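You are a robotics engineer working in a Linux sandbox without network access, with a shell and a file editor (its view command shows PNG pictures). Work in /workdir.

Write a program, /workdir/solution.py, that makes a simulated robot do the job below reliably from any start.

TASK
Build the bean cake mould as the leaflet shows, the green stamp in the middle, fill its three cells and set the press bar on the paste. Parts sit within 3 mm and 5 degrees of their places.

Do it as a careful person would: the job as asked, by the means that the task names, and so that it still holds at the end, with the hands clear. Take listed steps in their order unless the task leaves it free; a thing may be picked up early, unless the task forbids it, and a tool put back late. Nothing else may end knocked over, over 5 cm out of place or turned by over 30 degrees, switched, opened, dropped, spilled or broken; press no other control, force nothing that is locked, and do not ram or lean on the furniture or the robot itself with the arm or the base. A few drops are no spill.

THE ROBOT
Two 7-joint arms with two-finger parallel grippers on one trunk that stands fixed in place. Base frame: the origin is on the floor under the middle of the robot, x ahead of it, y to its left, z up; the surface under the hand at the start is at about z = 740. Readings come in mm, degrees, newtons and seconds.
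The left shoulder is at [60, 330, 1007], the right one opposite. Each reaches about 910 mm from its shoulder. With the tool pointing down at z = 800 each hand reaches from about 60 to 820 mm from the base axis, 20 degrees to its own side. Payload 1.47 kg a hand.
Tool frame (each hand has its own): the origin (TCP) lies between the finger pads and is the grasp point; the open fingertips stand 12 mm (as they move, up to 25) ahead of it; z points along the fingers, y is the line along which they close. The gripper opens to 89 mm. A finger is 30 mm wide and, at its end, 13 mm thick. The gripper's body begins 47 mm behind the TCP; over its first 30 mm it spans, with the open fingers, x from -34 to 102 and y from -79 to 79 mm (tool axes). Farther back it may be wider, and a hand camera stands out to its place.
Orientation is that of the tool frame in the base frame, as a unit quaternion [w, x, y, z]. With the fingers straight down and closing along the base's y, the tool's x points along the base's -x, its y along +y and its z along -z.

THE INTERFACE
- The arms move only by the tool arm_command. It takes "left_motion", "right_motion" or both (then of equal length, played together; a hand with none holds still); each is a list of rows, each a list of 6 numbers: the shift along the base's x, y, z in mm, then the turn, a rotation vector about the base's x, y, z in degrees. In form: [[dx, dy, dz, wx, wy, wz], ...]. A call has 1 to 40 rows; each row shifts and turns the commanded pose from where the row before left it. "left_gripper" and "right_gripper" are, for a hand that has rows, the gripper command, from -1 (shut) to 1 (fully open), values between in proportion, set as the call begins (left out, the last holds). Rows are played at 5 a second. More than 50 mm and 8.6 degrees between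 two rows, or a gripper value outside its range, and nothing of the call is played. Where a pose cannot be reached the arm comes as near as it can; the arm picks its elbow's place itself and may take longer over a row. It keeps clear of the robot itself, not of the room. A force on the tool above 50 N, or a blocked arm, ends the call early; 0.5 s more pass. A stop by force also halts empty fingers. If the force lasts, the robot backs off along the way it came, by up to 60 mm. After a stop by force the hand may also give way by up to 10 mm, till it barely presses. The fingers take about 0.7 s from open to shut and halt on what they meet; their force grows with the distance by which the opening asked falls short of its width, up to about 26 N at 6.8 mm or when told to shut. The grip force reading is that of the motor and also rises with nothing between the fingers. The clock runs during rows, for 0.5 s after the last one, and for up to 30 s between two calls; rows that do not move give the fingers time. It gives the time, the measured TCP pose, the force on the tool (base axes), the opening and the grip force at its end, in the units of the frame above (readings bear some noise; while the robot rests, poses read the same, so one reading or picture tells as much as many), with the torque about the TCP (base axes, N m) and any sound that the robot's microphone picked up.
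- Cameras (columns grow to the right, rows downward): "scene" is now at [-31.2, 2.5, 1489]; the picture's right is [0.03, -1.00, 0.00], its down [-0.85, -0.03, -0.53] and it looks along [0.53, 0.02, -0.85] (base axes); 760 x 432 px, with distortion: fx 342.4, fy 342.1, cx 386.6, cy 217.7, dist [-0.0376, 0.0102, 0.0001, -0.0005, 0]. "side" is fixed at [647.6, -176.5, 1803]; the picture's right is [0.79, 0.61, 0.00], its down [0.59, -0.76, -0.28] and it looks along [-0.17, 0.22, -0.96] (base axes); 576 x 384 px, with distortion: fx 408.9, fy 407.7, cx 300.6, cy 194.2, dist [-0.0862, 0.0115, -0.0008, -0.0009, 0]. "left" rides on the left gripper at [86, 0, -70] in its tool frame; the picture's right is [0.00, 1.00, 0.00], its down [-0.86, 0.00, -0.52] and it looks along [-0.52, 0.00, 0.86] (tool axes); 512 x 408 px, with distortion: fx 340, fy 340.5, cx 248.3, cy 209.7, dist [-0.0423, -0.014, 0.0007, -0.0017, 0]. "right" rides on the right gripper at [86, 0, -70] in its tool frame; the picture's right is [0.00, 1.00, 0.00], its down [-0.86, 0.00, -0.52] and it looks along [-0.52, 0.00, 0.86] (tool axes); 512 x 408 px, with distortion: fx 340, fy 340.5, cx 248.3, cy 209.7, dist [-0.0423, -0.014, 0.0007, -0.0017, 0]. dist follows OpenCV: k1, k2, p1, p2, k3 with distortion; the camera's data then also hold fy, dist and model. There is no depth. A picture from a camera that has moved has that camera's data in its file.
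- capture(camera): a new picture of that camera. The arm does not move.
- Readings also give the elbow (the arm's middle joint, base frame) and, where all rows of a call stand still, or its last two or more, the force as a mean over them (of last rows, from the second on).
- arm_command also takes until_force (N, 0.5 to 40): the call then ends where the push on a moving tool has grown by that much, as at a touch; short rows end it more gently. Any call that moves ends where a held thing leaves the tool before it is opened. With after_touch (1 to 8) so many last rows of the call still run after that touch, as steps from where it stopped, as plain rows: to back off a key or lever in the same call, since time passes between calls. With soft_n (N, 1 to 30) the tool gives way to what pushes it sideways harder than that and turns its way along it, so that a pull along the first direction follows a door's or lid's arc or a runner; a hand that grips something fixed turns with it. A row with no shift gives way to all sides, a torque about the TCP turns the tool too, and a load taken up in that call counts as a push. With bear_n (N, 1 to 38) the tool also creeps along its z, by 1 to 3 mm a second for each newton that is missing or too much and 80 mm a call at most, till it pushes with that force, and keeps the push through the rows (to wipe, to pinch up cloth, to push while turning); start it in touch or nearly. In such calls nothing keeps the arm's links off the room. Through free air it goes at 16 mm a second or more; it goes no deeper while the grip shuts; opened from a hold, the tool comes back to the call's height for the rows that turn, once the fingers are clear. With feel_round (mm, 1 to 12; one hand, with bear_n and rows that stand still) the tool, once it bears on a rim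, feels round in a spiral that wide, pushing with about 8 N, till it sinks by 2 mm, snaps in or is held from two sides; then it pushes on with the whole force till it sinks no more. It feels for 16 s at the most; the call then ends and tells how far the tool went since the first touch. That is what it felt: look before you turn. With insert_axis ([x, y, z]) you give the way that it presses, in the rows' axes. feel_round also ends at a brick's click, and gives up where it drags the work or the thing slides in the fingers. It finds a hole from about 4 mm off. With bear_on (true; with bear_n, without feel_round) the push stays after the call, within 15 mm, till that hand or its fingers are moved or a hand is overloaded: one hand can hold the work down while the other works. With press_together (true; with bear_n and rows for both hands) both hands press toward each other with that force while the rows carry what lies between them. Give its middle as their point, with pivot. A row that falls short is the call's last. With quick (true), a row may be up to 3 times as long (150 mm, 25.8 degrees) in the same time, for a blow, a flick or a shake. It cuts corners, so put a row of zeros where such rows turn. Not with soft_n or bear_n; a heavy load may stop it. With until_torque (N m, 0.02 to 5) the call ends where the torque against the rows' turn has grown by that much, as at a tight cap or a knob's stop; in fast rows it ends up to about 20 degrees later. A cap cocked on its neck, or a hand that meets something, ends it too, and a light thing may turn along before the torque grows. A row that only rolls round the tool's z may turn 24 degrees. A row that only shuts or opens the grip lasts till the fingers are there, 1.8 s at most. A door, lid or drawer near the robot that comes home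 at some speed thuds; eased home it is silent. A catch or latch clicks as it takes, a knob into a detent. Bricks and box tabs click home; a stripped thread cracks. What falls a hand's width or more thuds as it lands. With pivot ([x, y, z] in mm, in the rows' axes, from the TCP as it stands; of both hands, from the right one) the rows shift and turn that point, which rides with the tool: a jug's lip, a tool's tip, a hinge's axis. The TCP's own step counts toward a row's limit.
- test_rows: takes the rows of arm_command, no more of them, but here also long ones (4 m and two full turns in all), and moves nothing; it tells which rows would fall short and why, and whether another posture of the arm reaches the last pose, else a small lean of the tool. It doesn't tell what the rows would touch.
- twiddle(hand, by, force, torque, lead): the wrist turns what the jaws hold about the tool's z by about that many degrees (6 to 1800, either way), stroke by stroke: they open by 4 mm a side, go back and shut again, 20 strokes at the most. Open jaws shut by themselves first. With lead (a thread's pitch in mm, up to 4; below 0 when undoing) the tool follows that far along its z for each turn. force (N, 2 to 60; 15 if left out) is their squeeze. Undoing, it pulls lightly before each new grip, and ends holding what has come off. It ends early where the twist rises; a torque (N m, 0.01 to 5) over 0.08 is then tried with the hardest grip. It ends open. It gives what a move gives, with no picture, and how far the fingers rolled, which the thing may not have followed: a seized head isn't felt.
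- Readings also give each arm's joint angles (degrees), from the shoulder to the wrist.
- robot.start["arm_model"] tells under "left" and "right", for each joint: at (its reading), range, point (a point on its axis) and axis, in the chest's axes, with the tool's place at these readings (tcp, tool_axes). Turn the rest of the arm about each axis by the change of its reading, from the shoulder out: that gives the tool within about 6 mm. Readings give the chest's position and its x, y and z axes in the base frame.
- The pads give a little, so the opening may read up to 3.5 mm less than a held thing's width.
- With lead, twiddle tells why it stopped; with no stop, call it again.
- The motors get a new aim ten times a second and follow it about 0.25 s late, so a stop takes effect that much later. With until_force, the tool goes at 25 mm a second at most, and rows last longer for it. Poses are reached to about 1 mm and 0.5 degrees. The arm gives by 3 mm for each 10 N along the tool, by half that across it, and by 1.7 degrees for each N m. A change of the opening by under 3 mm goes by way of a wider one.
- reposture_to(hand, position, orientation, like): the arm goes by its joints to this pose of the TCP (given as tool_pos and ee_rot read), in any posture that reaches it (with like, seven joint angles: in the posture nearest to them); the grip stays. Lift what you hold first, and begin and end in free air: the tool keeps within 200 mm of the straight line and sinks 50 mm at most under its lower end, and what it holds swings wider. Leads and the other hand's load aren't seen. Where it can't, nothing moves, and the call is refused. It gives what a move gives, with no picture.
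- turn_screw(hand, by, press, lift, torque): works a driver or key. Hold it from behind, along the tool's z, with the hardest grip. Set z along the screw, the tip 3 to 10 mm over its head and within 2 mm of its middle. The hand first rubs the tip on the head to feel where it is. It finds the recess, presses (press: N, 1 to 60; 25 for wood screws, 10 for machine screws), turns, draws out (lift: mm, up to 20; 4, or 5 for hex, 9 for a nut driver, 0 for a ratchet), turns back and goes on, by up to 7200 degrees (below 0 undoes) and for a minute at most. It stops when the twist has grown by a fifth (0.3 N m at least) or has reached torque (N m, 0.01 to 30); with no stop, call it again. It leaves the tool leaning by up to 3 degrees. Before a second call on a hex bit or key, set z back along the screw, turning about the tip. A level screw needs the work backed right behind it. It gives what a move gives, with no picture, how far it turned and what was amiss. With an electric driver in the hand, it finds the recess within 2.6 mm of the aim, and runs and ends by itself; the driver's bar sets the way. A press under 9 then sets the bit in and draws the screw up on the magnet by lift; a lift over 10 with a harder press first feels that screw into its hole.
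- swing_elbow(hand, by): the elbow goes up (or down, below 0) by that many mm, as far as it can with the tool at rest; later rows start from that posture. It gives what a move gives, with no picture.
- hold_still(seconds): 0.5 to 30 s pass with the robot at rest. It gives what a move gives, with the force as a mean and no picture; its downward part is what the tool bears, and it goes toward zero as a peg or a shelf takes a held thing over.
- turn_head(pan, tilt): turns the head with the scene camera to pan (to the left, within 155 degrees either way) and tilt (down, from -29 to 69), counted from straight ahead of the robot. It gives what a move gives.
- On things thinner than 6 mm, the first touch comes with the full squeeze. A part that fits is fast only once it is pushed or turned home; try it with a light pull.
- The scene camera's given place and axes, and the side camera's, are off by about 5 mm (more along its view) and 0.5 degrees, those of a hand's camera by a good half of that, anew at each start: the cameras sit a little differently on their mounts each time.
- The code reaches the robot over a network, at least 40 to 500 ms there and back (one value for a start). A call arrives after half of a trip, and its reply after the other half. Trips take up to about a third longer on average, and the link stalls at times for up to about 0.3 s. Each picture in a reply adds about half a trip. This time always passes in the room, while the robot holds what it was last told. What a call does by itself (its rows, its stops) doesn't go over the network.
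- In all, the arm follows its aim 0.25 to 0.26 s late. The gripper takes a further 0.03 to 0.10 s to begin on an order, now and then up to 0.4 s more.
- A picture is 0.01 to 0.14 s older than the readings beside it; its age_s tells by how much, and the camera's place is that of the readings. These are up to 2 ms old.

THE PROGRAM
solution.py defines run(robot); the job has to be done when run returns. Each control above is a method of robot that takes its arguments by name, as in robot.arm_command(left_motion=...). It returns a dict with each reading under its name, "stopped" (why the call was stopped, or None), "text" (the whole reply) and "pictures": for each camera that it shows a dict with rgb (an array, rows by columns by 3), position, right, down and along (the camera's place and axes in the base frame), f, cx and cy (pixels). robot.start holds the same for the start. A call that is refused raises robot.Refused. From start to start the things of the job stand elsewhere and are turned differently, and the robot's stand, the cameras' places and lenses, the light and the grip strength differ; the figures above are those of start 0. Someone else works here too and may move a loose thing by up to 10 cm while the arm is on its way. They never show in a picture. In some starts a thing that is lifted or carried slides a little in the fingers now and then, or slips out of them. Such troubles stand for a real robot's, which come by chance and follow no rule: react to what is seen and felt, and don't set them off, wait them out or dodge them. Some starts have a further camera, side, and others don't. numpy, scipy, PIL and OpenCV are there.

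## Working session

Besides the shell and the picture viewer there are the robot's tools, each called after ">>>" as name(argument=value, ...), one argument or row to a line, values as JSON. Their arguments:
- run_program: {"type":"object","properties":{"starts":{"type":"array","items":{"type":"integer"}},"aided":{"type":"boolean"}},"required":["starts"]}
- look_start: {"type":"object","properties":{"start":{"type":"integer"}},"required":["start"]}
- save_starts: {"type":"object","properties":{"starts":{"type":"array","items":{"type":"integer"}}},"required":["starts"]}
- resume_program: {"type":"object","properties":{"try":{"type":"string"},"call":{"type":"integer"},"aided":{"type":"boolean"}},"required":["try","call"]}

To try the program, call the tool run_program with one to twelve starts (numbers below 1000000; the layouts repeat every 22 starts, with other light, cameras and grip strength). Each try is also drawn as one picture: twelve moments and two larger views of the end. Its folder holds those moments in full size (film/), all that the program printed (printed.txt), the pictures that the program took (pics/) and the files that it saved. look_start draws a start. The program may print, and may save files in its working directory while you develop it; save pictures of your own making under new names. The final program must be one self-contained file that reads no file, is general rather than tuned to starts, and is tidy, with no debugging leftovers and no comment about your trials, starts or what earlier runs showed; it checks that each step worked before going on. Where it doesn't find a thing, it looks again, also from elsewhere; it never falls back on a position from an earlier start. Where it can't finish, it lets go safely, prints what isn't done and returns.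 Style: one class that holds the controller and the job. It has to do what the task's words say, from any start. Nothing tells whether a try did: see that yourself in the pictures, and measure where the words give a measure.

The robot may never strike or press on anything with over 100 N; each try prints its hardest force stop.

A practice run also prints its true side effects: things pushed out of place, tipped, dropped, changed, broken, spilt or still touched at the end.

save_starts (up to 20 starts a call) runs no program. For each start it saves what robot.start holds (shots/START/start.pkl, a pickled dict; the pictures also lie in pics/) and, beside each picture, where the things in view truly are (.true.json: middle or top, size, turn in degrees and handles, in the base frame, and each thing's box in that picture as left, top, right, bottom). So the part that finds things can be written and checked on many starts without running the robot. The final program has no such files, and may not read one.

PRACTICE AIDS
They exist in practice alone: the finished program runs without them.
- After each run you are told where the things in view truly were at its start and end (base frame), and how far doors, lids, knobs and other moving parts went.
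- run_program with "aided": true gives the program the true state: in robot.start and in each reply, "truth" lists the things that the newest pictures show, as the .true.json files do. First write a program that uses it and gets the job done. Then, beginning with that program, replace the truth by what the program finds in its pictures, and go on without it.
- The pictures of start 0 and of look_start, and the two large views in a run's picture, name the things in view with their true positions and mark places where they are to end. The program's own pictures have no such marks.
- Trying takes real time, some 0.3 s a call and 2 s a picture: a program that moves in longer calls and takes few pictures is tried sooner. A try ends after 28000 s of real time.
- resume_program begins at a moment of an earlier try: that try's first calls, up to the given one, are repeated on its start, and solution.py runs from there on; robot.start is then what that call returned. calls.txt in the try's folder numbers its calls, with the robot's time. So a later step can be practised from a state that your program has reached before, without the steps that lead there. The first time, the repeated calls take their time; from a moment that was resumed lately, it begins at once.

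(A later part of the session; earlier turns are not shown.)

View /workdir/runs/048_start1099/film.png

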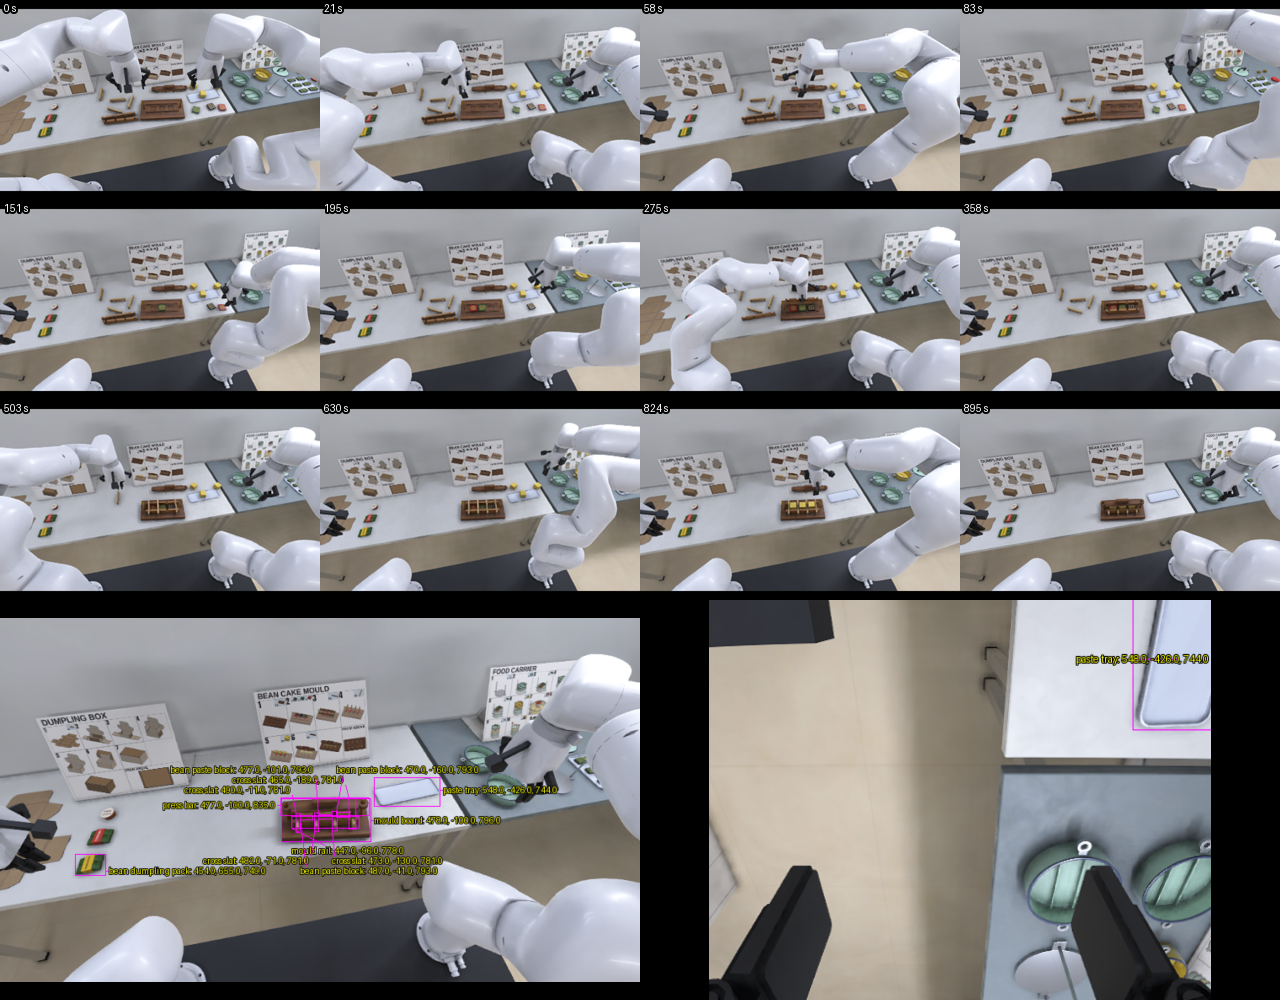

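```bash
cd /workdir && ls runs/048_start1099 runs/048_start1099/film && cat src/c_robot.py
```

```text
runs/048_start1099:
calls.txt
film
film.png
pics
printed.txt
solution.py

runs/048_start1099/film:
00_0s.png
01_21s.png
02_58s.png
03_83s.png
04_151s.png
05_195s.png
06_275s.png
07_358s.png
08_503s.png
09_630s.png
10_824s.png
11_895s.png


# ---------------------------------------------------------------- the controller and the job

CAMERA = shift(86.2, 0, -69.2) @ spin(y=-31.1) @ spin(z=90)
TRAVEL_Z = TABLE_Z + 210
MEETING_Z = TABLE_Z + 240
HOVER = 60.0
LOW_THINGS = 40.0
CARRY_GAP = 20
STAND_OFF = 150.0
ROOM = 4.0
MOST_ATTEMPTS = 20
WORKPLACE = (-570, 640)  # to the right and left of the board; things beyond belong to other jobs
GIVE = (0.2, 0.2, 0.3)  # mm that the arm yields for each newton
LEANING = {"slat": (0, 0, 0, 3, 0, 0)}  # further spread of a seated part: a slat can lean in its notches
HEIGHT_DOUBT = {"slat": 4.0}  # a held slat shows only its top, so its height is less sure than that of other parts
DESCENTS = {"slat": 2}  # a slat that keeps catching can tip a rail over, so the rails are looked at sooner


class Unfinished(Exception):
    """The job cannot go on."""


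class Setback(Exception):
    """A step did not work; the robot looks again and tries anew."""


def require(condition, reason):
    if not condition:
        raise Setback(reason)


def middle_of(part):
    return mapped(part.pose, SHAPES[part.kind].middle)


def feasible(jobs):
    return sorted((job for job in jobs if job.cost < np.inf), key=lambda job: job.cost)


class MouldBuilder:
    def __init__(self, robot):
        self.robot = robot
        self.state = robot.start
        self.arms = robot.start["arm_model"]
        self.chest = shift(*robot.start["chest position"])
        self.aim = {hand: self.tool(hand) for hand in SIDE}
        self.mount = {camera: np.eye(4) for camera in ("left", "right", "scene")}
        self.offsets = {hand: [] for hand in SIDE}
        self.first_white = {}
        self.parked = set()
        self.board = None
        self.leaflet = None
        self.workplace = None
        self.loose = []
        self.homes = []
        self.last_seen = {}
        self.failed = []
        self.holder = None
        self.built = {}
        self.mould = SHAPES["board"]

    # ------------------------------------------------------------ moving

    def tool(self, hand):
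        matrix = shift(*self.state[f"{hand}_tool_pos"])
        matrix[:3, :3] = Rotation.from_quat(np.roll(self.state[f"{hand}_ee_rot"], -1)).as_matrix()
        return matrix

    def opening(self, hand):
        return self.state[f"{hand}_opening"]

    def joints(self, hand):
        return np.array(self.state[f"{hand}_joint angles"])

    def posture(self, hand, target):
        return arm_posture(self.arms[hand], inv(self.chest) @ target)

    def play(self, hand, path, opening=None, **guards):
        """Run the tool through the poses, a row each; False if the robot stopped on the way."""
        if opening is not None:
            guards[f"{hand}_gripper"] = float(np.clip(2 * opening / FULL_OPENING - 1, -1, 1))
        for first in range(0, len(path), 40):
            poses = [self.aim[hand]] + path[first:first + 40]
            self.state = self.robot.arm_command(**{f"{hand}_motion": rows_between(poses)}, **guards)
            self.aim[hand] = poses[-1]
            if self.state["stopped"] or "out of reach" in self.state["text"]:
                self.aim[hand] = nearest_on_path(poses, self.tool(hand))
                return False
        return True

    def move(self, hand, target, step=35.0, **options):
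        return self.play(hand, straight_path(self.aim[hand], target, step), **options)

    def nudge(self, hand, x=0.0, y=0.0, z=0.0, **options):
        return self.move(hand, shift(x, y, z) @ self.aim[hand], **options)

    def set_opening(self, hand, opening):
        rows = 3 + int(abs(self.opening(hand) - opening) / 25)
        return self.play(hand, [self.aim[hand]] * rows, opening)

    def reposture(self, hand, target, splits=1, angles=None):
        """Go through free air to a pose, in the posture with the elbow high; a way that is refused is halved."""
        angles = self.posture(hand, target) if angles is None else angles
        orientation = np.roll(Rotation.from_matrix(target[:3, :3]).as_quat(), 1)
        like = {} if angles is None else {"like": angles.tolist()}
        try:
            self.state = self.robot.reposture_to(hand=hand, position=target[:3, 3].tolist(),
                                                 orientation=orientation.tolist(), **like)
        except self.robot.Refused:
            if angles is None or not splits:
                return False
            middle = (angles + self.joints(hand)) / 2
            halfway = arm_forward(self.arms[hand], middle)[0]
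            halfway[:3, 3] = (self.aim[hand] + target)[:3, 3] / 2
            return (self.reposture(hand, halfway, splits - 1, middle)
                    and self.reposture(hand, target, splits - 1, angles))
        arrived = norm(self.tool(hand)[:3, 3] - target[:3, 3]) < 3 and not self.state["stopped"]
        self.aim[hand] = target if arrived else self.tool(hand)
        return arrived

    def way_up(self, hand, start, height):
        """Poses from the start up to a height, as straight as the arm's reach allows."""
        inward = unit((self.chest[:3, 3] + (60, 330 * SIDE[hand], 0) - start[:3, 3]) * (1, 1, 0))
        way = [start]
        while way[-1][2, 3] < height - 1:
            above = shift(z=min(30, height - way[-1][2, 3])) @ way[-1]
            choices = (shift(*distance * inward) @ above for distance in range(0, 80, 10))
            way.append(next((one for one in choices if self.posture(hand, one) is not None), above))
        return way

    def back_from_leaflet(self, tool):
        return tool if self.board is None else shift(min(0.0, self.board[0, 3] + 80 - tool[0, 3])) @ tool

    def travel(self, hand, target, opening=None):
        """Take the empty hand over everything on the table to a pose, the other hand out of its way."""
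        if hand in self.parked:
            self.park("left" if hand == "right" else "right")
        self.parked.discard(hand)
        ways = [self.way_up(hand, end, TRAVEL_Z) for end in (self.aim[hand], target)]
        way_out, way_in = (way + [self.back_from_leaflet(way[-1])] for way in ways)
        way_in.reverse()
        if not (self.play(hand, path_through(way_out)) and self.reposture(hand, way_in[0])):
            return False
        return self.play(hand, path_through(way_in) or [target], opening)

    def park(self, hand):
        if hand not in self.parked:
            self.travel(hand, tool_pose((300, 520 * SIDE[hand], TABLE_Z + 300), 90 * SIDE[hand]))
            self.parked.add(hand)

    # ------------------------------------------------------------ looking

    def look(self, camera):
        picture = self.robot.capture(camera=camera)["pictures"][camera]
        given = shift(*picture["position"])
        given[:3, :3] = Rotation.from_matrix(np.array([picture[k] for k in ("right", "down", "along")]).T).as_matrix()
        view = SimpleNamespace(rgb=picture["rgb"].astype(np.float32), given=given, pose=given @ self.mount[camera],
                               focal=np.array([picture["f"], picture.get("fy", picture["f"])]),
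                               centre=np.array([picture["cx"], picture["cy"]]),
                               distortion=[float(k) for k in picture.get("dist", (0, 0, 0, 0))[:4]],
                               tool=given @ inv(CAMERA), hand=[])
        if camera in SIDE:
            self.offsets[camera].append(mapped(inv(view.tool), self.state[f"{camera}_tool_pos"]))
            view.tool = view.tool @ shift(*np.median(self.offsets[camera], axis=0))  # mounts differ a little
            view.hand = [(view.tool, finger_boxes(self.opening(camera)), 1.0)]
        view.white = white_of(view.rgb, self.first_white.get(camera))
        self.first_white.setdefault(camera, view.white)
        distance = (given[2, 3] - TABLE_Z - 15) / max(0.5, -given[2, 2])
        view.maps = colour_maps(view.rgb, view.white, view.focal[0] / max(distance, 100))
        return view

    def look_from(self, hand, point, distance, heading, lean=0.0):
        """A picture of a point, in a list, from the first of some like poses that the arm reaches."""
        for (nearer, more_lean), turn in product(((1.0, 0), (0.92, 10), (0.85, 20), (0.8, 30)), (0, 25)):
            turned = tool_pose(point, heading + turn * SIDE[hand], lean + more_lean)
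            target = turned @ CAMERA @ shift(z=-distance * nearer) @ inv(CAMERA)
            target[:3, 3] -= turned[:3, :3] @ CAMERA[:3, 3]
            clear = self.clearance(hand_shape(FULL_OPENING), target) > 25 and target[2, 3] > TABLE_Z + POST_TOP + 35
            if clear and self.posture(hand, target) is not None and self.travel(hand, target, FULL_OPENING):
                return [self.look(hand)]
        return []

    def things(self, but=None):
        """Shape and pose of all that is known to stand on the table."""
        things = [(self.mould, self.board), (LEAFLET, self.leaflet)]
        things += [(SHAPES[part.kind], part.pose) for part in self.loose if part is not but]
        return [(shape, where) for shape, where in things if where is not None]

    def solids(self, but=None):
        return [(where, shape.boxes, -20.0 if shape is LEAFLET else 0.5) for shape, where in self.things(but)]

    def clearance(self, shape, where, but=None):
        return min([mapped(where, shape.points)[:, 2].min() - TABLE_Z + 3]
                   + [gap_between(shape, where, *thing) for thing in self.things(but)])

    def find_board(self):
        shape = SHAPES["board"]
        for pan, tilt in ((None, None), (0, 58), (25, 50), (-25, 50)):
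            if pan is not None:
                self.state = self.robot.turn_head(pan=pan, tilt=tilt)
            view = self.look("scene")
            fields = colour_fields([view], "wood")
            poses = table_poses([view], fields, shape, box((200, 850), 450, (TABLE_Z, TABLE_Z)), 10)
            for self.board in best_poses([view], fields, shape, poses, 1, 50, 0.6):
                return view
        raise Unfinished("the board was not found")

    def calibrate(self, hand):
        """Find how the hand's camera sits and where the board is, from four views of it that agree."""
        def unpack(values):
            return pose(values[:3], values[3:6]), self.board @ pose(values[6:9], values[9:])

        def misfit(values):
            mount, board = unpack(values)
            errors = [twist_of(inv(board) @ given @ mount @ local) / np.repeat([0.4, 0.15], 3) for given, local in seen]
            return np.r_[np.ravel(errors), values[:6] / (2, 2, 4, 0.4, 0.4, 0.4), values[8:11] / (0.5, 0.1, 0.1)]

        seen = []
        outlooks = [(280, -5, 0), (290, 90, -15), (290, -100, 10), (270, 20, 10), (300, 180, -20)]
        for distance, heading, lean in 4 * outlooks:
            middle = self.board[:3, 3] + (0, 0, BOARD_TOP)
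            for view in self.look_from(hand, middle, distance, SIDE[hand] * heading, lean):
                where, support = self.fit_board([view], (10, 10, 10, 2, 2, 3), (21, 105))
                if support > 0.7:
                    seen = seen[-3:] + [(view.given, inv(view.pose) @ where)]
                    self.board = shift(*where[:2, 3], TABLE_Z) @ spin(z=yaw_of(where))
            if len(seen) == 4:
                fit = least_squares(misfit, np.zeros(12), loss="soft_l1")
                if np.abs(fit.fun).max() < 4:
                    self.mount[hand], self.board = unpack(fit.x)
                    return
        raise Unfinished(f"the {hand} camera did not find the board")

    def fit_board(self, views, spread, spans, solids=()):
        """The board's best pose and its support, searched ever wider round its last place."""
        fits = []
        for span in spans:
            guess = self.board
            if span > 30:
                poses = grid_poses(guess, guess, steps(span, 7), steps(span, 7), 0, 0, 0, steps(30, 3))
                guess, = best_poses(views, colour_fields(views, "wood"), self.mould, poses, 1, 50, -1)
            fits.append(fit_near(views, self.mould, guess, solids, min(span, 21), 4, spread))
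            if fits[-1][1] > 0.6:
                break
        return max(fits, key=lambda fit: fit[1])

    def missing(self, kind):
        open_seats = [seat for index, seat in enumerate(SEATS) if seat.kind == kind and index not in self.built]
        return len(open_seats) + (kind == "tray") - sum(part.kind == kind for part in self.loose)

    def note(self, kind, where):
        self.loose.append(SimpleNamespace(kind=kind, pose=where))

    def forget(self, part):
        self.loose = [other for other in self.loose if other is not part]

    def collect(self, views, zone):
        """Note the parts not yet known that stand upright in a zone of the table."""
        for kind in ("press bar", "rail", "slat", "tray", "paste", "red stamp", "green stamp", "black stamp"):
            if views and self.missing(kind) > 0:
                found = find_parts(views, kind, zone, self.solids(), self.missing(kind))
                for where in filter(self.in_workplace, found):
                    self.note(kind, where)

    def in_workplace(self, where):
        return self.workplace[0] < where[1, 3] < self.workplace[1]

    def near_front_edge(self, where):
        return where[0, 3] < self.board[0, 3] - 30

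    def survey(self):
        """Find the board, the leaflet and the parts that lie round them."""
        for hand in SIDE:
            self.park(hand)
        behind, beside = [self.find_board()], []
        for hand, side in SIDE.items():
            self.calibrate(hand)
            middle = self.board[:3, 3] + (0, 0, 15)
            behind += self.look_from(hand, middle + (170, 0, 0), 380, -10 * side)
            self.leaflet = find_leaflet(behind, self.board)
            beside += self.look_from(hand, middle + (20, 310 * side, 0), 420, 15 * side, -12)
            beside += self.look_from(hand, middle + (190, 290 * side, 0), 400, 35 * side)
        self.workplace = self.board[1, 3] + WORKPLACE
        self.collect(behind[1:] + beside, box((-200, 380), 560, 0) + (*self.board[:2, 3], TABLE_Z))
        self.homes = [copy(part) for part in self.loose if part.kind != "tray" and part.pose[2, 3] < TABLE_Z + 2.5]

    def look_round(self, point):
        """Pictures of a place from three sides; the board is measured anew if it is near."""
        hand, views = "left" if point[1] > 0 else "right", []
        for distance, heading, lean in ((300, 0, 0), (300, 90, -10), (300, -90, 0), (280, 45, 10), (280, 135, -25)):
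            if len(views) < 3:
                views += self.look_from(hand, (*point[:2], TABLE_Z + 30), distance, heading * SIDE[hand], lean)
        if views and norm((point - self.board[:3, 3])[:2]) < 200:
            where, support = self.fit_board(views, (5, 5, 0.3, 0.05, 0.05, 3), (7, 105))
< truncated lines 318-577 >
...elease), tool)) > 5

        way = self.way_up(job.hand, self.aim[job.hand], height)
        for inward in (40, 20) if len(way) > 1 and self.near_front_edge(way[0]) else ():
            slant = [shift(z=10) @ way[0], shift(inward) @ way[-1]]
            if self.posture(job.hand, slant[1]) is not None and all(map(free, path_through(slant, 10))):
                return way[:1] + slant
        return way

    def carry(self, job, target):
        """Lift the held part, take it by the lowest route over the other things and stop above a target pose."""
        def risk(poses):
            return sum((one[2, 3] - TABLE_Z) ** 2 + 50000 * (self.posture(hand, one) is None) for one in poses)

        hand, start, end = job.hand, self.aim[job.hand], target @ inv(job.held)
        points = np.r_[mapped(job.held, SHAPES[job.part.kind].points), hand_shape(job.grip.release).points]
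        heights = height_map(self.things(), self.board[:3, 3], CARRY_GAP)
        lifted = self.way_off_table(job, self.route(hand, points, heights, [start, start])[0][2, 3])
        behind_post = self.board @ shift(np.sign((inv(self.board) @ start)[0, 3]) * POST_X, -85, start[2, 3] - TABLE_Z)
        back = self.back_from_leaflet(lifted[-1])
        detours = ([], [back], [shift(y=70 * np.sign(start[1, 3] - self.board[1, 3])) @ back], [behind_post])
        route = min((self.route(hand, points, heights, [lifted[-1], *detour, end], wait)
                     for detour, wait in product(detours, (0.0, 0.35))), key=risk)
        require(self.play(hand, path_through(lifted + route[:1], 15)) and self.holds(job), "it was not lifted")
        rows = rows_between(route[::-(len(route) // 40 + 1)][::-1])
        if "short" in self.robot.test_rows(**{f"{hand}_motion": rows})["text"]:
            level = max(TABLE_Z + POST_TOP + 120, *(one[2, 3] + 50 for one in route))
            if self.play(hand, path_through(self.way_up(hand, self.aim[hand], level), 15)):
                if self.reposture(hand, shift(z=level - route[-1][2, 3]) @ route[-1]):
                    route = route[-1:]
        arrived = self.play(hand, path_through([self.aim[hand]] + route, 25))
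        require(arrived and self.holds(job), "it was not carried over")

    def put_down(self, job):
        """Take the held part to a free place, upright, or else back to where it was."""
        require(self.holds(job), "it slipped out")
        target = self.free_place(job)
        target = job.origin if target is None else target
        if target is not None:
            self.carry(job, target)
            self.measure_held(job)
            self.move(job.hand, shift(z=10) @ target @ inv(job.held), 15, until_force=4)

    def lower(self, job):
        """Lower the held part until it rests on something."""
        lowest = mapped(self.tool(job.hand) @ job.held, SHAPES[job.part.kind].points)[:, 2].min()
        if self.holds(job):
            self.nudge(job.hand, z=TABLE_Z - 4 - lowest, step=3, until_force=4)

    # ------------------------------------------------------------ seating a part

    def measure_held(self, job):
        """Find how the part sits in the hand: as before, or slid downward, or else in any way. Gives the picture."""
        require(self.holds(job), "it slipped out")
        view, shape = self.look(job.hand), SHAPES[job.part.kind]
        guess, mould = view.tool @ job.held, [(self.board, self.mould.boxes, -0.5)]
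        plumb = view.tool @ spin(y=np.degrees(np.arctan2(-view.tool[2, 0], -view.tool[2, 2])))
        fits = [fit_edges([view], shape, guess, plumb, (0.2, 0.5, 3, 0.1, 0.3, 0.3), mould, reaches)
                for reaches in ((1.0, 0.8, 0.5, 0.5), (2.5, 1.5, 0.8, 0.5, 0.5))]
        if likeliest(fits, guess)[1] < 0.72:
            fits += [fit_edges([view], shape, slid, plumb, (3, 0.5, 3, 0.1, 3, 0.3), mould, (2.5, 1.5, 0.8, 0.5))
                     for slid in grid_poses(guess, plumb, steps(8, 4), 0, (0, 4, 8), 0, steps(8, 8), 0)]
        where, support = likeliest(fits, guess)
        if support > 0.7:
            job.held = inv(view.tool) @ where
        return view

    def measure(self, job):
        """Find in one picture how the part sits in the hand and where the board is."""
        view = self.measure_held(job)
        require(self.follow_board(view, SHAPES[job.part.kind], view.tool @ job.held), "the board is not where it was")

    def follow_board(self, view, shape, where):
        """Measure the board in a picture that also shows a part; False if it is not found.

        The slats repeat along the board, so with them one such picture is trusted only near its last place.
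        """
        slatted = any(SEATS[index].kind == "slat" for index in self.built)
        spans, least = ((7, 21), 0.35) if slatted else ((7, 21, 105), 0.5)
        part, spread = [(where, shape.boxes, 1.0)], (1, 1, 0.3, 0.05, 0.05, 0.3)
        board, support = fit_edges([view], self.mould, self.board, self.board, spread, part, (3, 1.5, 0.8, 0.5, 0.5))
        if support < 0.5:
            board, support = self.fit_board([view], (5, 5, 0.3, 0.05, 0.05, 3), spans, part)
        if support >= least:
            self.board = board
        return support >= least

    def seat_error(self, job):
        return twist_of(inv(self.board @ job.seat) @ self.tool(job.hand) @ job.held)

    def bring(self, job, height, step=15):
        """Move the held part to a height over its seat, allowing for how the arm misses its aim."""
        hand = job.hand
        target = shift(*job.miss[:2]) @ self.board @ job.seat @ shift(z=height) @ inv(job.held)
        if self.move(hand, target, step, until_force=6):
            job.miss += 0.6 * ((self.aim[hand] - self.tool(hand))[:3, 3] - job.miss)
        require(self.holds(job), "it slipped out")

    def insert(self, job):
        """Lower the held part into its seat under a force guard; after a near miss feel round, else aim anew."""
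        hand, paste = job.hand, job.part.kind == "paste"
        job.miss = (self.aim[hand] - self.tool(hand))[:3, 3]
        self.measure(job)
        self.bring(job, job.sink + 15)
        self.measure(job)
        for _ in range(DESCENTS.get(job.part.kind, 4)):
            self.bring(job, job.sink + 3)
            self.measure(job)
            self.bring(job, job.sink + 1)
            self.bring(job, -3, step=3)
            self.measure(job)
            if self.seat_error(job)[2] > 1.5 and norm(self.seat_error(job)[:2]) < 2 and not paste:
                self.feel_in(hand)
                self.measure(job)
            if self.seat_error(job)[2] < HEIGHT_DOUBT.get(job.part.kind, 2.2):
                return self.centre(job) if paste else None
        raise Setback("it does not go in")

    def feel_in(self, hand):
        """Feel for the seat, then give way to the load that is left, so that nothing springs on letting go."""
        self.play(hand, [self.aim[hand]] * 5, bear_n=6, feel_round=3, insert_axis=[0, 0, -1])
        self.nudge(hand, *np.multiply(self.state[f"{hand}_wrist_force"], GIVE))
        self.aim[hand] = self.tool(hand)

    def centre(self, job):
        """Set a block down again until it lies in the middle of its wide cell."""
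        for _ in range(5):
            if norm(self.seat_error(job)[:2]) < 1.0:
                break
            self.nudge(job.hand, z=self.tool(job.hand)[2, 3] - self.aim[job.hand][2, 3] + 2)
            self.bring(job, 2)
            self.bring(job, -1, step=2)

    def release(self, job):
        job.part.pose = self.tool(job.hand) @ job.held
        self.loose.append(job.part)
        self.holder = None
        self.set_opening(job.hand, job.grip.release)
        self.nudge(job.hand, z=HOVER, step=15)

    def check_seat(self, job):
        """Measure the part that was let go, at the height that the arm felt."""
        shape, view = SHAPES[job.part.kind], self.look(job.hand)
        require(self.follow_board(view, shape, job.part.pose), "the board is not where it was")
        seat = self.board @ job.seat
        slips = (0, -3, 3) if job.part.kind == "paste" else 0
        guesses = grid_poses(seat, seat, slips, slips, 0, 0, 0, 0)
        spread = np.maximum((2, 2, 0.1, 0.1, 0.1, 2), LEANING.get(job.part.kind, 0))
        where, support = best_fit([view], shape, guesses, spread, self.solids(job.part), (2.5, 1.5, 0.8, 0.5))
        require(support > 0.52, "it is not seen in its seat")
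        job.part.pose = where

    def seated(self, seat, where, slack=0.0):
        """The pose on the board of a part that sits in a seat; None if it does not.

        A picture errs by about as much as the seat's play, so the pose is taken halfway between the two.
        """
        for place in seat.places:
            error = twist_of(inv(self.board @ place) @ where)
            if norm(error[:2]) < seat.play + slack and abs(error[2]) < 2 + slack and norm(error[3:]) < 3 + slack:
                return place @ shift(*error[:2] / 2) @ spin(z=error[5] / 2)
        return None

    def record(self, index, place):
        """Note a seat as built, with its part's pose on the board, or as open."""
        self.built = {i: at for i, at in {**self.built, index: place}.items() if at is not None}
        self.mould = joined_shape(SHAPES["board"], [(SHAPES[SEATS[i].kind], at) for i, at in self.built.items()])

    def accept(self, index):
        """Whether a seat is built; it counts as built once a part is seen to sit in it."""
        for part in self.loose:
            place = self.seated(SEATS[index], part.pose) if part.kind == SEATS[index].kind else None
            if place is not None:
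                self.forget(part)
                self.record(index, place)
        return index in self.built

    def inspect(self, index, views):
        """Count a seat as open again if its part has plainly left it."""
        seat, place = SEATS[index], self.built[index]
        self.record(index, None)
        spread = np.maximum(RESTING, LEANING.get(seat.kind, 0))
        where, support = fit_near(views, SHAPES[seat.kind], self.board @ place, self.solids(), 4, 6, spread)
        if support < 0.35:
            self.seek(seat.kind, self.board @ place, views)
        elif support > 0.7 and self.seated(seat, where, slack=0.6) is None:
            self.note(seat.kind, where)
        else:
            self.record(index, place)

    # ------------------------------------------------------------ the job

    def on_board(self, part):
        points = mapped(inv(self.board) @ part.pose, SHAPES[part.kind].points)
        return box_distance(np.array([box(150, 80, 200)]), points) < 0

    def choose(self, seat):
        """The next trip for a seat. A part on the board comes first; one that no hand can take is sought anew."""
        for searched_everywhere in chain([False], self.search(seat.kind), [True]):
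            if self.missing(seat.kind) > 0 and not searched_everywhere:
                continue
            parts = sorted((part for part in self.loose if part.kind == seat.kind), key=lambda part: part.pose[0, 3])
            parts, job = [part for part in parts if self.on_board(part)] or parts, make_job()
            for part in parts:
                job = self.plan(part, seat, job)
            if job.part:
                return job
            for part in parts:
                job = self.plan_rescue(part, seat) or self.plan_drag(part)
                if job:
                    return job
                self.forget(part)
        raise Unfinished(f"no {seat.kind} was found that a hand can take")

    def let_go(self):
        """Set down whatever a hand holds, at a free place if it can get there."""
        if self.holder:
            with suppress(Setback):
                self.put_down(self.holder)
            self.lower(self.holder)
            self.release(self.holder)

    def recover(self, job):
        """Free the hands after a setback and find out where the part is."""
        holder = self.holder
        for one in (job, job.helper):
            if one and one is not holder and one.hand not in self.parked:
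                self.withdraw(one, STAND_OFF if holder else 35)
                if holder:
                    self.park(one.hand)
        self.let_go()
        self.look_again(middle_of(job.part))

    def work(self, job):
        if job.seat is not None:
            (self.hand_over if job.helper else self.take)(job)
            self.carry(job, self.board @ job.seat)
            self.insert(job)
            self.release(job)
            return self.check_seat(job)
        if job.drag is not None:
            self.drag(job)
        else:
            self.take(job)
            self.put_down(job)
            self.lower(job)
            self.release(job)
        self.look_again(middle_of(job.part))

    def attempt(self, seat):
        """One trip for a seat; False after a setback. A part that has twice defeated the hand is shifted first."""
        job = self.choose(seat)
        if len(self.failures(job.part)) % 3 == 2:
            job = self.plan_drag(job.part) or job
        trip = middle_of(job.part), job.part.pose @ (job.helper or job).grip.take
        try:
            self.work(job)
        except Setback as setback:
            print(f"The {job.part.kind} is tried again: {setback}.")
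            self.failed.append(trip)
            self.recover(job)
            return False
        return True

    def review(self):
        """Look over the uppermost layer of what is built."""
        layer = next(layer for layer in LAYERS if max(self.built) in layer)
        views = self.look_round(self.board[:3, 3])
        for index in layer:
            if views and index in self.built:
                self.inspect(index, views)

    def build(self):
        """Work on the first open seat until none is left; review after each layer and after each setback."""
        attempts = [0] * len(SEATS)
        while len(self.built) < len(SEATS):
            index = min(set(range(len(SEATS))) - set(self.built))
            attempts[index] += 1
            if attempts[index] > MOST_ATTEMPTS:
                raise Unfinished(f"the {SEATS[index].kind} could not be seated")
            smooth = self.accept(index) or self.attempt(SEATS[index])
            layer_done = self.accept(index) and any(set(self.built) == set(range(layer.stop)) for layer in LAYERS)
            if layer_done or (self.built and not smooth and not any(map(self.on_board, self.loose))):
                self.review()

    def run(self):
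        try:
            self.survey()
            self.build()
        except (Unfinished, self.robot.Refused) as reason:
            open_seats = ", ".join(seat.kind for index, seat in enumerate(SEATS) if index not in self.built)
            print(f"Stopped because {reason}. Not seated: {open_seats}.")
            with suppress(self.robot.Refused):
                self.let_go()
        for hand in SIDE:
            self.park(hand)


def run(robot):
    MouldBuilder(robot).run()
```

```bash
cd /workdir && cat rep.py | head -60; sed -n 1,30p runs/048_start1103/calls.txt; ls runs/048_start1103/pics | head -20
```

```text
# offline replay of a final-build run's pictures
from dev import *
import json,os
exec(open('/workdir/src/c_robot.py').read(),globals())
class Replay(MouldBuilder):
    def __init__(self,run):
        self.dir=glob.glob(f'/workdir/runs/{run}')[0]+'/pics/'
        self.mount={c:np.eye(4) for c in ('left','right','scene')}; self.offsets={h:[] for h in SIDE}; self.first_white={}
        self.built={}; self.mould=SHAPES['board']; self.loose=[]; self.leaflet=None; self.board=None
        self.robot=self; self.state={}
    def numbers(self,cam): return [int(os.path.basename(f).split('_')[0]) for f in sorted(glob.glob(self.dir+f'*_{cam}.png'))][1:]
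    def capture(self,camera):
        j=json.load(open(f'{self.dir}{self.n:03d}_{camera}.json')); j['rgb']=cv2.imread(f'{self.dir}{self.n:03d}_{camera}.png')[:,:,::-1].copy()
        return {'pictures':{camera:j}}
    def at(self,n,cam,opening=89):
        self.n=n; j=self.capture(cam)['pictures'][cam]
        g=shift(*j['position']); g[:3,:3]=Rotation.from_matrix(np.array([j[k] for k in ('right','down','along')]).T).as_matrix()
        self.state[f'{cam}_tool_pos']=(g@inv(CAMERA))[:3,3]; self.state[f'{cam}_opening']=opening
        return self
    def look_from(self,hand,*a):
        return [self.at(next(self.queue),hand).look(hand)]
    def calib(self,hand,x,y,yaw):
        self.board=pose((x,y,740),(0,0,yaw+180)); self.queue=iter(self.numbers(hand)); self.calibrate(hand)
    def seats_pictures(self):
        calls=[l.split()[-1] for l in open(self.dir+'../calls.txt') if l.strip() and l.split()[0].isdigit()]
        pics=sorted((int(os.path.basename(f).split('_')[0]),os.path.basename(f).split('_')[1][:-4]) for f in glob.glob(self.dir+'*.png')); pics=[p for p in pics if p[0]]
        out=[]; k=-1; cur=None
        for c in calls:
            if c=='capture':
                k+=1
                if cur is not None: cur.append(pics[k])
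            elif c=='test_rows': cur=[]; out.append(cur)
            elif c=='reposture_to' and cur: cur=None
        return out
1 2.7 s reposture_to
2 4.2 s arm_command
3 7.6 s reposture_to
4 8.4 s arm_command
5 8.4 s capture
6 11.1 s reposture_to
7 12.0 s arm_command
8 12.1 s capture
9 13.4 s arm_command
10 15.8 s reposture_to
11 16.6 s arm_command
12 16.6 s capture
13 21.1 s reposture_to
14 21.9 s arm_command
15 21.9 s capture
16 23.1 s arm_command
17 28.0 s reposture_to
18 29.1 s arm_command
19 29.1 s capture
20 30.8 s arm_command
21 32.5 s reposture_to
22 33.2 s arm_command
23 33.3 s capture
24 37.3 s reposture_to
25 38.8 s arm_command
26 38.9 s capture
27 40.3 s reposture_to
28 41.0 s arm_command
29 41.1 s capture
30 41.9 s arm_command
000_left.json
000_left.png
000_right.json
000_right.png
000_scene.json
000_scene.png
000_side.json
000_side.png
006_scene.json
006_scene.png
009_left.json
009_left.png
014_left.json
014_left.png
018_left.json
018_left.png
023_left.json
023_left.png
028_left.json
028_left.png
```

```bash
cd /workdir && sed -n 316,580p src/c_robot.py
```

```text
        lost = [part for part in near if views and (tilt_of(part.pose) > 5 or not self.refind(part, views, 4))]
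        for part in lost:
            self.forget(part)
        for part in lost:
            self.last_seen[part.kind] = part.pose[:3, 3]
            self.seek(part.kind, part.pose, views)

    def search(self, kind):
        """Look for a missing part round its last place, then all over the table; yields after each place."""
        places = [self.board[:3, 3] + (x, y, 0) for x, y in product((0, 200), (300, -300, 0, 480, -480))]
        if kind in self.last_seen:
            places[:0] = [self.last_seen[kind] + (x, y, 0) for x, y in ((130, 0), (0, 140), (0, -140), (-100, 0))]
        for x, y, _ in places:
            y = np.clip(y, self.workplace[0] + 80, self.workplace[1] - 80)
            views = self.look_round(np.array([x, y, TABLE_Z]))
            self.collect(views, box(170, 170, 0) + (x, y, TABLE_Z))
            if self.missing(kind) > 0:
                self.seek(kind, shift(x, y, TABLE_Z), views)
            yield False

    # ------------------------------------------------------------ planning

    def failures(self, part):
        """The tool's poses in the trips that have failed from where a part lies."""
        return [tool for place, tool in self.failed if norm(place - middle_of(part)) < 15]

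    def effort(self, part, hand, grip, target=None):
        """The cost of taking a part, or of setting it at a target, and the wrist's roll there.

        The cost is infinite without reach or room.
        """
        cost = 0.0
        if target is None:
            tool, shape, rise = part.pose @ grip.take, hand_shape(grip.opening), HOVER
            poses = [tool @ shift(z=-back) for back in (0, 15, 35, HOVER)]
            poses += [shift(z=40) @ poses[0], shift(z=40) @ poses[-1]]
            cost += grip.cost + max(0.0, -SIDE[hand] * part.pose[1, 3]) / 5
            cost += 10 * abs(tool[0, 0]) * self.near_front_edge(part.pose)  # best a finger between part and edge
            for old in self.failures(part):
                cost += 15 * abs(tool[:3, 1] @ old[:3, 1]) * (tool[:3, 2] @ old[:3, 2]) ** 8
        else:
            tool, shape, rise = target @ grip.hold, hand_shape(grip.release), 85
            poses = [shift(z=up) @ tool for up in (0, 15, 35, HOVER)]
        angles = self.posture(hand, tool) if tool[2, 2] < -0.45 else None
        if angles is None or self.posture(hand, shift(z=rise) @ tool) is None:
            return np.inf, 0.0
        room = ROOM
        for one in poses:
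            room = min(room, self.clearance(shape, one, part))
            if room < 0.5:
                return np.inf, 0.0
        return cost + abs(angles[2]) / 5 + max(0, 55 - angles[3]) / 3 + 5 * (ROOM - room), angles[6]

    def plan(self, part, seat, best):
        """The handiest way to take a part and seat it, if it is better than the best so far."""
        for grip, hand in product(sorted(GRIPS[part.kind], key=lambda one: one.cost), SIDE):
            if grip.cost + max(0.0, -SIDE[hand] * part.pose[1, 3]) / 5 < best.cost:
                taking, roll = self.effort(part, hand, grip)
                for place in seat.places if taking < best.cost else ():
                    setting, end_roll = self.effort(part, hand, grip, self.board @ place)
                    cost = taking + setting + abs(roll - end_roll) / 20
                    if cost < best.cost:
                        best = make_job(part, hand, grip, cost, place, seat.sink)
        return best

    def plan_rescue(self, part, seat):
        """For a part that cannot be seated as it lies: to set it down upright, or to pass it to the other hand."""
        takes = feasible(make_job(part, hand, grip, self.effort(part, hand, grip)[0])
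                         for grip, hand in product(ANY_GRIPS[part.kind], SIDE))
        for job in takes:
            if job.grip.hold[2, 2] < -0.8 and self.free_place(job) is not None:
                return job
        seats = feasible(make_job(part, hand, grip, grip.cost + self.effort(part, hand, grip, self.board @ place)[0],
                                  place, seat.sink)
                         for grip, hand, place in product(GRIPS[part.kind], SIDE, seat.places)
                         if takes and not grip.tilts)
        for helper, job in sorted(product(takes, seats), key=lambda pair: pair[0].cost + pair[1].cost):
            job.meeting = self.meeting(helper, job) if helper.hand != job.hand else None
            if job.meeting is not None:
                job.helper = helper
                return job
        return None

    def plan_drag(self, part):
        """For a part that is hard to grip as it lies: to draw it to more open ground beside the board."""
        def drawback(move):
            end = middle_of(part) + move
            gaps = [min(gap_between(shape, shift(*share * move) @ part.pose, *thing) for thing in self.things(part))
                    for share in np.linspace(0, 1, 9)]
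            tried = sum(norm(place - end) < 30 for place, _ in self.failed)
            free = min(gaps) > min(gaps[0], 0) - 2
            return norm(end - handy) / 5 - min(gaps[-1], 30) + 20 * tried if free else np.inf

        shape, hand = SHAPES[part.kind], "left" if part.pose[1, 3] > 0 else "right"
        handy = self.board[:3, 3] + (80, 250 * SIDE[hand], 0)
        moves = [length * spin(z=turn)[:3, 0] for length, turn in product((40, 80), range(0, 360, 20))]
        rated = sorted(zip(map(drawback, moves), moves), key=lambda one: one[0])
        presses = feasible(make_job(part, hand, grip, self.effort(part, hand, grip)[0])
                           for grip in press_grips(shape, part.pose))
        for move, job in product([move for cost, move in rated[:8] if cost < np.inf], presses):
            on_the_way = (shift(*share * move) @ part.pose for share in (1, 0.5))
            if all(self.effort(part, hand, job.grip, where)[0] < np.inf for where in on_the_way):
                job.drag = move
                return job
        return None

    def meeting(self, helper, job):
        """A pose over the board at which the part can pass from the helper's hand to the other, or None."""
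        first, second = (hand_shape(one.grip.opening) for one in (helper, job))
        for back, other_back in ((0, 0), (20, 0), (0, 20), (45, 0), (0, 45)):
            if gap_between(first, helper.grip.hold @ shift(z=-back), second, job.grip.hold @ shift(z=-other_back)) < 4:
                return None
        across = unit(helper.grip.hold[:3, 2] - job.grip.hold[:3, 2])
        facing_pose = np.eye(4)
        facing_pose[:3, :3] = Rotation.align_vectors([(0, -SIDE[helper.hand], 0)], [across])[0].as_matrix()
        best, least = None, np.inf
        for turn in range(0, 360, 20):
            where = shift(*self.board[:2, 3], MEETING_Z) @ spin(y=turn) @ facing_pose
            postures = [self.posture(one.hand, where @ one.grip.hold @ shift(z=-back))
                        for one in (helper, job) for back in (0, STAND_OFF)]
            if all(angles is not None for angles in postures):
                strain = np.abs(np.array(postures)[:, [2, 4, 6]] * (2, 1, 1)).max()
                if strain < least and min(self.clearance(first, where @ one.grip.hold) for one in (helper, job)) > 20:
                    best, least = where, strain
        return best

    def free_place(self, job):
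        """A pose for the held part, upright, at a free place of the table where a part stood before; or None."""
        part = job.part
        homes = sorted(self.homes, key=lambda home: home.kind != part.kind)
        for home, turn in product(homes, (0, 180, 90, 270, 45, 225, 135, 315)):
            target = shift(*home.pose[:2, 3], TABLE_Z) @ spin(z=yaw_of(home.pose) + turn)
            if (self.clearance(SHAPES[part.kind], shift(z=10) @ target, part) > 10
                    and self.effort(part, job.hand, job.grip, target)[0] < 20):
                return target
        return None

    # ------------------------------------------------------------ taking a part

    def refind(self, part, views, span):
        """Measure a loose part anew; False if it is no longer near its place."""
        where, support = fit_near(views, SHAPES[part.kind], part.pose, self.solids(part), span, 6)
        found = support > (0.52 if len(views) == 1 else 0.62)
        part.pose = where if found else part.pose
        return found

    def take(self, job):
        """Grip a loose part where it lies."""
        part = job.part
        above = part.pose @ job.grip.take @ shift(z=-HOVER)
        require(self.travel(job.hand, above, job.grip.opening), "the hand did not get there")
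        self.grasp(job)
        job.origin = part.pose
        self.forget(part)

    def grasp(self, job):
        """Bring the open fingers round the part, looking again on the way, and close them."""
        hand, part, grip = job.hand, job.part, job.grip
        for back, span in ((25, 8), (0, 3), (0, 3), (0, 3)):
            require(job.helper or self.refind(part, [self.look(hand)], span), "it is no longer there")
            target = part.pose @ grip.take @ shift(z=-back)
            if (np.abs(twist_of(inv(target) @ self.tool(hand))) < (1.5, 1, 1.2, 1.5, 2, 1)).all():
                break
            miss = (self.aim[hand] - self.tool(hand))[:3, 3]
            if not self.move(hand, shift(*miss / 2) @ target, until_force=5):
                require(back == 0 and norm((self.tool(hand) - target)[:3, 3]) < 2.2, "the hand met something")
                self.move(hand, self.tool(hand) @ shift(z=-1))
                break
        self.set_opening(hand, grip.width - (4.5 if part.kind == "paste" else 9))
        require(self.holds(job), "the fingers missed it")
        if not grip.tilts:
            job.held[[0, 2], 3] = (inv(self.tool(hand)) @ part.pose)[[0, 2], 3]
        self.holder = job

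    def hand_over(self, job):
        """The helper takes the part as it lies and holds it out; the job's hand takes it by its upper side."""
        helper, hand = job.helper, job.hand
        self.take(helper)
        self.carry(helper, job.meeting)
        self.measure_held(helper)
        self.move(helper.hand, job.meeting @ inv(helper.held), 15)
        self.measure_held(helper)
        job.part.pose, job.origin = self.tool(helper.hand) @ helper.held, None
        self.parked.discard(hand)
        tool = job.part.pose @ job.grip.take
        require(self.reposture(hand, tool @ shift(z=-STAND_OFF), splits=2)
                and self.move(hand, tool @ shift(z=-HOVER), opening=job.grip.opening), "the hand did not get there")
        self.measure_held(helper)
        job.part.pose = self.tool(helper.hand) @ helper.held
        self.grasp(job)
        self.withdraw(helper, STAND_OFF)
        self.park(helper.hand)

    def drag(self, job):
        """Press lightly on a part with the shut fingers and draw it along."""
        hand, part = job.hand, job.part
        touch = part.pose @ job.grip.take
        require(self.travel(hand, touch @ shift(z=-HOVER), 0), "the hand did not get there")
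        require(self.move(hand, shift(z=10) @ touch, until_force=4), "the hand met something")
        require(not self.nudge(hand, z=-30, step=3, until_force=2), "it is no longer there")
        self.nudge(hand, *job.drag, step=5, bear_n=3, insert_axis=[0, 0, -1])
        self.aim[hand] = self.tool(hand)
        self.failed.append((middle_of(part), touch))
        part.pose = shift(*(self.aim[hand] - touch)[:2, 3]) @ part.pose
        self.nudge(hand, z=HOVER, step=15)

    def withdraw(self, job, distance):
        self.set_opening(job.hand, max(job.grip.opening, self.opening(job.hand)))
        self.move(job.hand, self.aim[job.hand] @ shift(z=-distance), 15)

    def holds(self, job):
        return -3.8 < self.opening(job.hand) - job.grip.width < 3

    def route(self, hand, points, heights, stations, wait=0.0):
        """Poses along the stations (tool poses), as low as the points that ride with the tool allow.

        After waiting for a share of the way, the tool turns as it would if the joints went straight to their goal.
        """
        arm, now, goal = self.arms[hand], self.joints(hand), self.posture(hand, stations[-1])
        places = np.array([one[:3, 3] for one in stations])
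        lengths = np.cumsum([0] + [norm(span) + 1e-6 for span in np.diff(places, axis=0)])
        count = int(max(lengths[-1] / 15, 0 if goal is None else np.abs(goal - now).max() / 6 / (1 - wait))) + 2
        turn, poses = turn_of(inv(stations[0]) @ stations[-1]), []
        for share in np.linspace(0, 1, count):
            turned = max(0.0, (share - wait) / (1 - wait))
            by_joints = goal is not None and 0 < turned < 1
            one = arm_forward(arm, now + turned * (goal - now))[0] if by_joints else stations[0] @ spin(*turned * turn)
            one[:3, 3] = [np.interp(share * lengths[-1], lengths, column) for column in places.T]
            riding = mapped(one, points)
            one[2, 3] += max(0.0, np.max(np.maximum(heights(riding), TABLE_Z + LOW_THINGS) + CARRY_GAP - riding[:, 2]))
            poses.append(one)
        needed = np.array([one[2, 3] for one in poses])
        for index, one in enumerate(poses):
            one[2, 3] = np.max(needed - 14 * np.abs(np.arange(count) - index))
        return poses

    def way_off_table(self, job, height):
        """Poses that lift the held part to a height; from the table's front edge they lead inward if there is room."""
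        def free(tool):
            return min(self.clearance(SHAPES[job.part.kind], tool @ job.held),
                       self.clearance(hand_shape(job.grip.release), tool)) > 5

        way = self.way_up(job.hand, self.aim[job.hand], height)
        for inward in (40, 20) if len(way) > 1 and self.near_front_edge(way[0]) else ():
            slant = [shift(z=10) @ way[0], shift(inward) @ way[-1]]
            if self.posture(job.hand, slant[1]) is not None and all(map(free, path_through(slant, 10))):
                return way[:1] + slant
        return way

    def carry(self, job, target):
        """Lift the held part, take it by the lowest route over the other things and stop above a target pose."""
        def risk(poses):
            return sum((one[2, 3] - TABLE_Z) ** 2 + 50000 * (self.posture(hand, one) is None) for one in poses)

        hand, start, end = job.hand, self.aim[job.hand], target @ inv(job.held)
        points = np.r_[mapped(job.held, SHAPES[job.part.kind].points), hand_shape(job.grip.release).points]
        heights = height_map(self.things(), self.board[:3, 3], CARRY_GAP)
        lifted = self.way_off_table(job, self.route(hand, points, heights, [start, start])[0][2, 3])
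        behind_post = self.board @ shift(np.sign((inv(self.board) @ start)[0, 3]) * POST_X, -85, start[2, 3] - TABLE_Z)
        back = self.back_from_leaflet(lifted[-1])
        detours = ([], [back], [shift(y=70 * np.sign(start[1, 3] - self.board[1, 3])) @ back], [behind_post])
        route = min((self.route(hand, points, heights, [lifted[-1], *detour, end], wait)
                     for detour, wait in product(detours, (0.0, 0.35))), key=risk)
        require(self.play(hand, path_through(lifted + route[:1], 15)) and self.holds(job), "it was not lifted")
        rows = rows_between(route[::-(len(route) // 40 + 1)][::-1])
```

```bash
cd /workdir && cat > seq.py <<'EOF'
import sys,glob,os
for run in sys.argv[1:]:
    calls=[l.split() for l in open(f'runs/{run}/calls.txt') if l.strip() and l.split()[0].isdigit()]
    pics=sorted((int(os.path.basename(f).split('_')[0]),os.path.basename(f).split('_')[1][:-4]) for f in glob.glob(f'runs/{run}/pics/*.png')); pics=[p for p in pics if p[0]]
    k=-1; out=[]
    for c in calls:
        if c[-1]=='capture': k+=1; out.append(f'{pics[k][0]}{pics[k][1][0]}')
        elif c[-1]=='test_rows': out.append(f'|T{c[0]}|')
    print(run,' '.join(out))
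EOF
python3 seq.py 048_start1103 048_start1099 048_start1095
```

```text
048_start1103 6s 9l 14l 18l 23l 28l 32l 35l 42r 47r 51r 56r 61r 64r 68r 74r 76r 78r |T67| 85r 87r 89r 92r 96r 101r 103r 105r |T90| 111r 114r 116r 119r 123r 126r 131r 133r 135r |T116| 147r 150r 154r 159r 162r 166r 169r 171r 173r |T150| 179r 181r 183r 186r 190r 194r 197r 201r 207l 209l 211l |T184| 217l 219l 221l 224l 227l 231l 233l 236l |T207| 241l 243l 245l 248l 252l 258r 261r 265r 271l 273l 275l 277l |T245| 282l 285l 287l 290l 293l 297l 300l 302l |T268| 307l 309l 311l 314l 318l 322l 324l 326l |T291| 331l 333l 335l 339l 342l 346l 348l 350l |T314| 357l 359l 361l 364l 367l 373r 376r 380r 383r 385r 387r |T349| 392r 395r 397r 400r 406r 410r 412r 414r |T375| 420r 422r 424r 427r 433r 437r 439r 441r |T401| 447r 449r 451r 454r 457r 461r 464r 467r 471r 473r 475r |T433| 480r 482r 484r 487r 490r 494r 497r 501r
048_start1099 6s 9l 14l 18l 23l 28l 32l 35l 43r 48r 52r 57r 62r 66r 69r 75r 77r 79r 82r |T69| 88r 90r 92r 95r 99r 104r 106r 108r |T92| 114r 117r 119r 122r 126r 129r 134r 136r 138r |T118| 144r 146r 148r 152r 155r 159r 163r 166r 170r 176l 178l 180l |T155| 186l 188l 190l 193l 196l 201l 203l 205l |T178| 211l 213l 215l 218l 221l 228r 231r 234r 240l 242l 244l 246l |T216| 252l 254l 256l 259l 262l 267l 269l 271l |T239| 277l 279l 281l 284l 287l 291l 293l 296l |T262| 301l 303l 305l 308l 311l 314l 319l 321l 323l |T288| 334l 338l 342l 349r 352r 355r 361l 363l 365l 367l |T329| 372l 374l 376l 379l 383l 389r 392r 395r 399r 401r 403r 405r |T365| 410r 412r 414r 417r 424r 428r 430r 436r 440r 445r 449r 452r 455r 459r 461r 463r |T420| 468r 470r 472r 475r 481r 486r 488r 490r 492r |T448| 497r 499r 501r 504r 510r 514r 517r 521r 524r 526r 528r |T483| 533r 535r 537r 540r 543r 548r 551r 554r
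048_start1095 6s 10l 15l 19l 24l 29l 32l 36l 43r 48r 52r 57r 62r 65r 69r 74r 77r 79r 81r |T69| 87r 90r 92r 95r 99r 102r 107r 109r 111r 113r |T97| 120r 122r 124r 127r 131r 135r 138r 140r |T120| 146r 148r 150r 153r 157r 161r 164r 168r 174l 176l 178l 180l |T156| 186l 188l 190l 193l 197l 201l 203l 205l 207l |T181| 213l 215l 217l 220l 224l 230r 233r 237r 243l 245l 247l 249l |T219| 255l 257l 259l 262l 265l 270l 272l 274l |T242| 279l 282l 284l 287l 290l 294l 296l 298l 301l |T268| 307l 309l 311l 314l 318l 322l 324l 326l |T291| 332l 334l 336l 339l 342l 348r 351r 355r 358r 360r 362r |T325| 368r 370r 372r 375r 378r 382r 385r 387r |T348| 392r 394r 396r 399r 402r 407r 409r 411r |T371| 416r 418r 420r 423r 429r 434r 437r 440r 443r 445r 447r 456r 460r 464r 469r 472r 475r 478r 480r 482r 484r |T441| 490r 492r 494r 497r 500r 504r 507r 510r
```

```bash
cd /workdir && python3 - <<'EOF'
import cv2,numpy as np,glob
rows=[('048_start1103',[135,147,150,154]),('048_start1099',[323,334,338,342]),('048_start1095',[447,456,460,464])]
out=[]
for run,ns in rows:
    r=[]
    for n in ns:
        f=glob.glob(f'runs/{run}/pics/{n:03d}_*.png')[0]
        im=cv2.resize(cv2.imread(f),(384,306),interpolation=cv2.INTER_AREA); cv2.putText(im,run[-4:]+' '+str(n),(4,16),0,0.5,(0,0,255),2); r.append(im)
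    out.append(np.hstack(r))
cv2.imwrite('pics/m.png',np.vstack(out))
EOF
```

```text
(no output)
```

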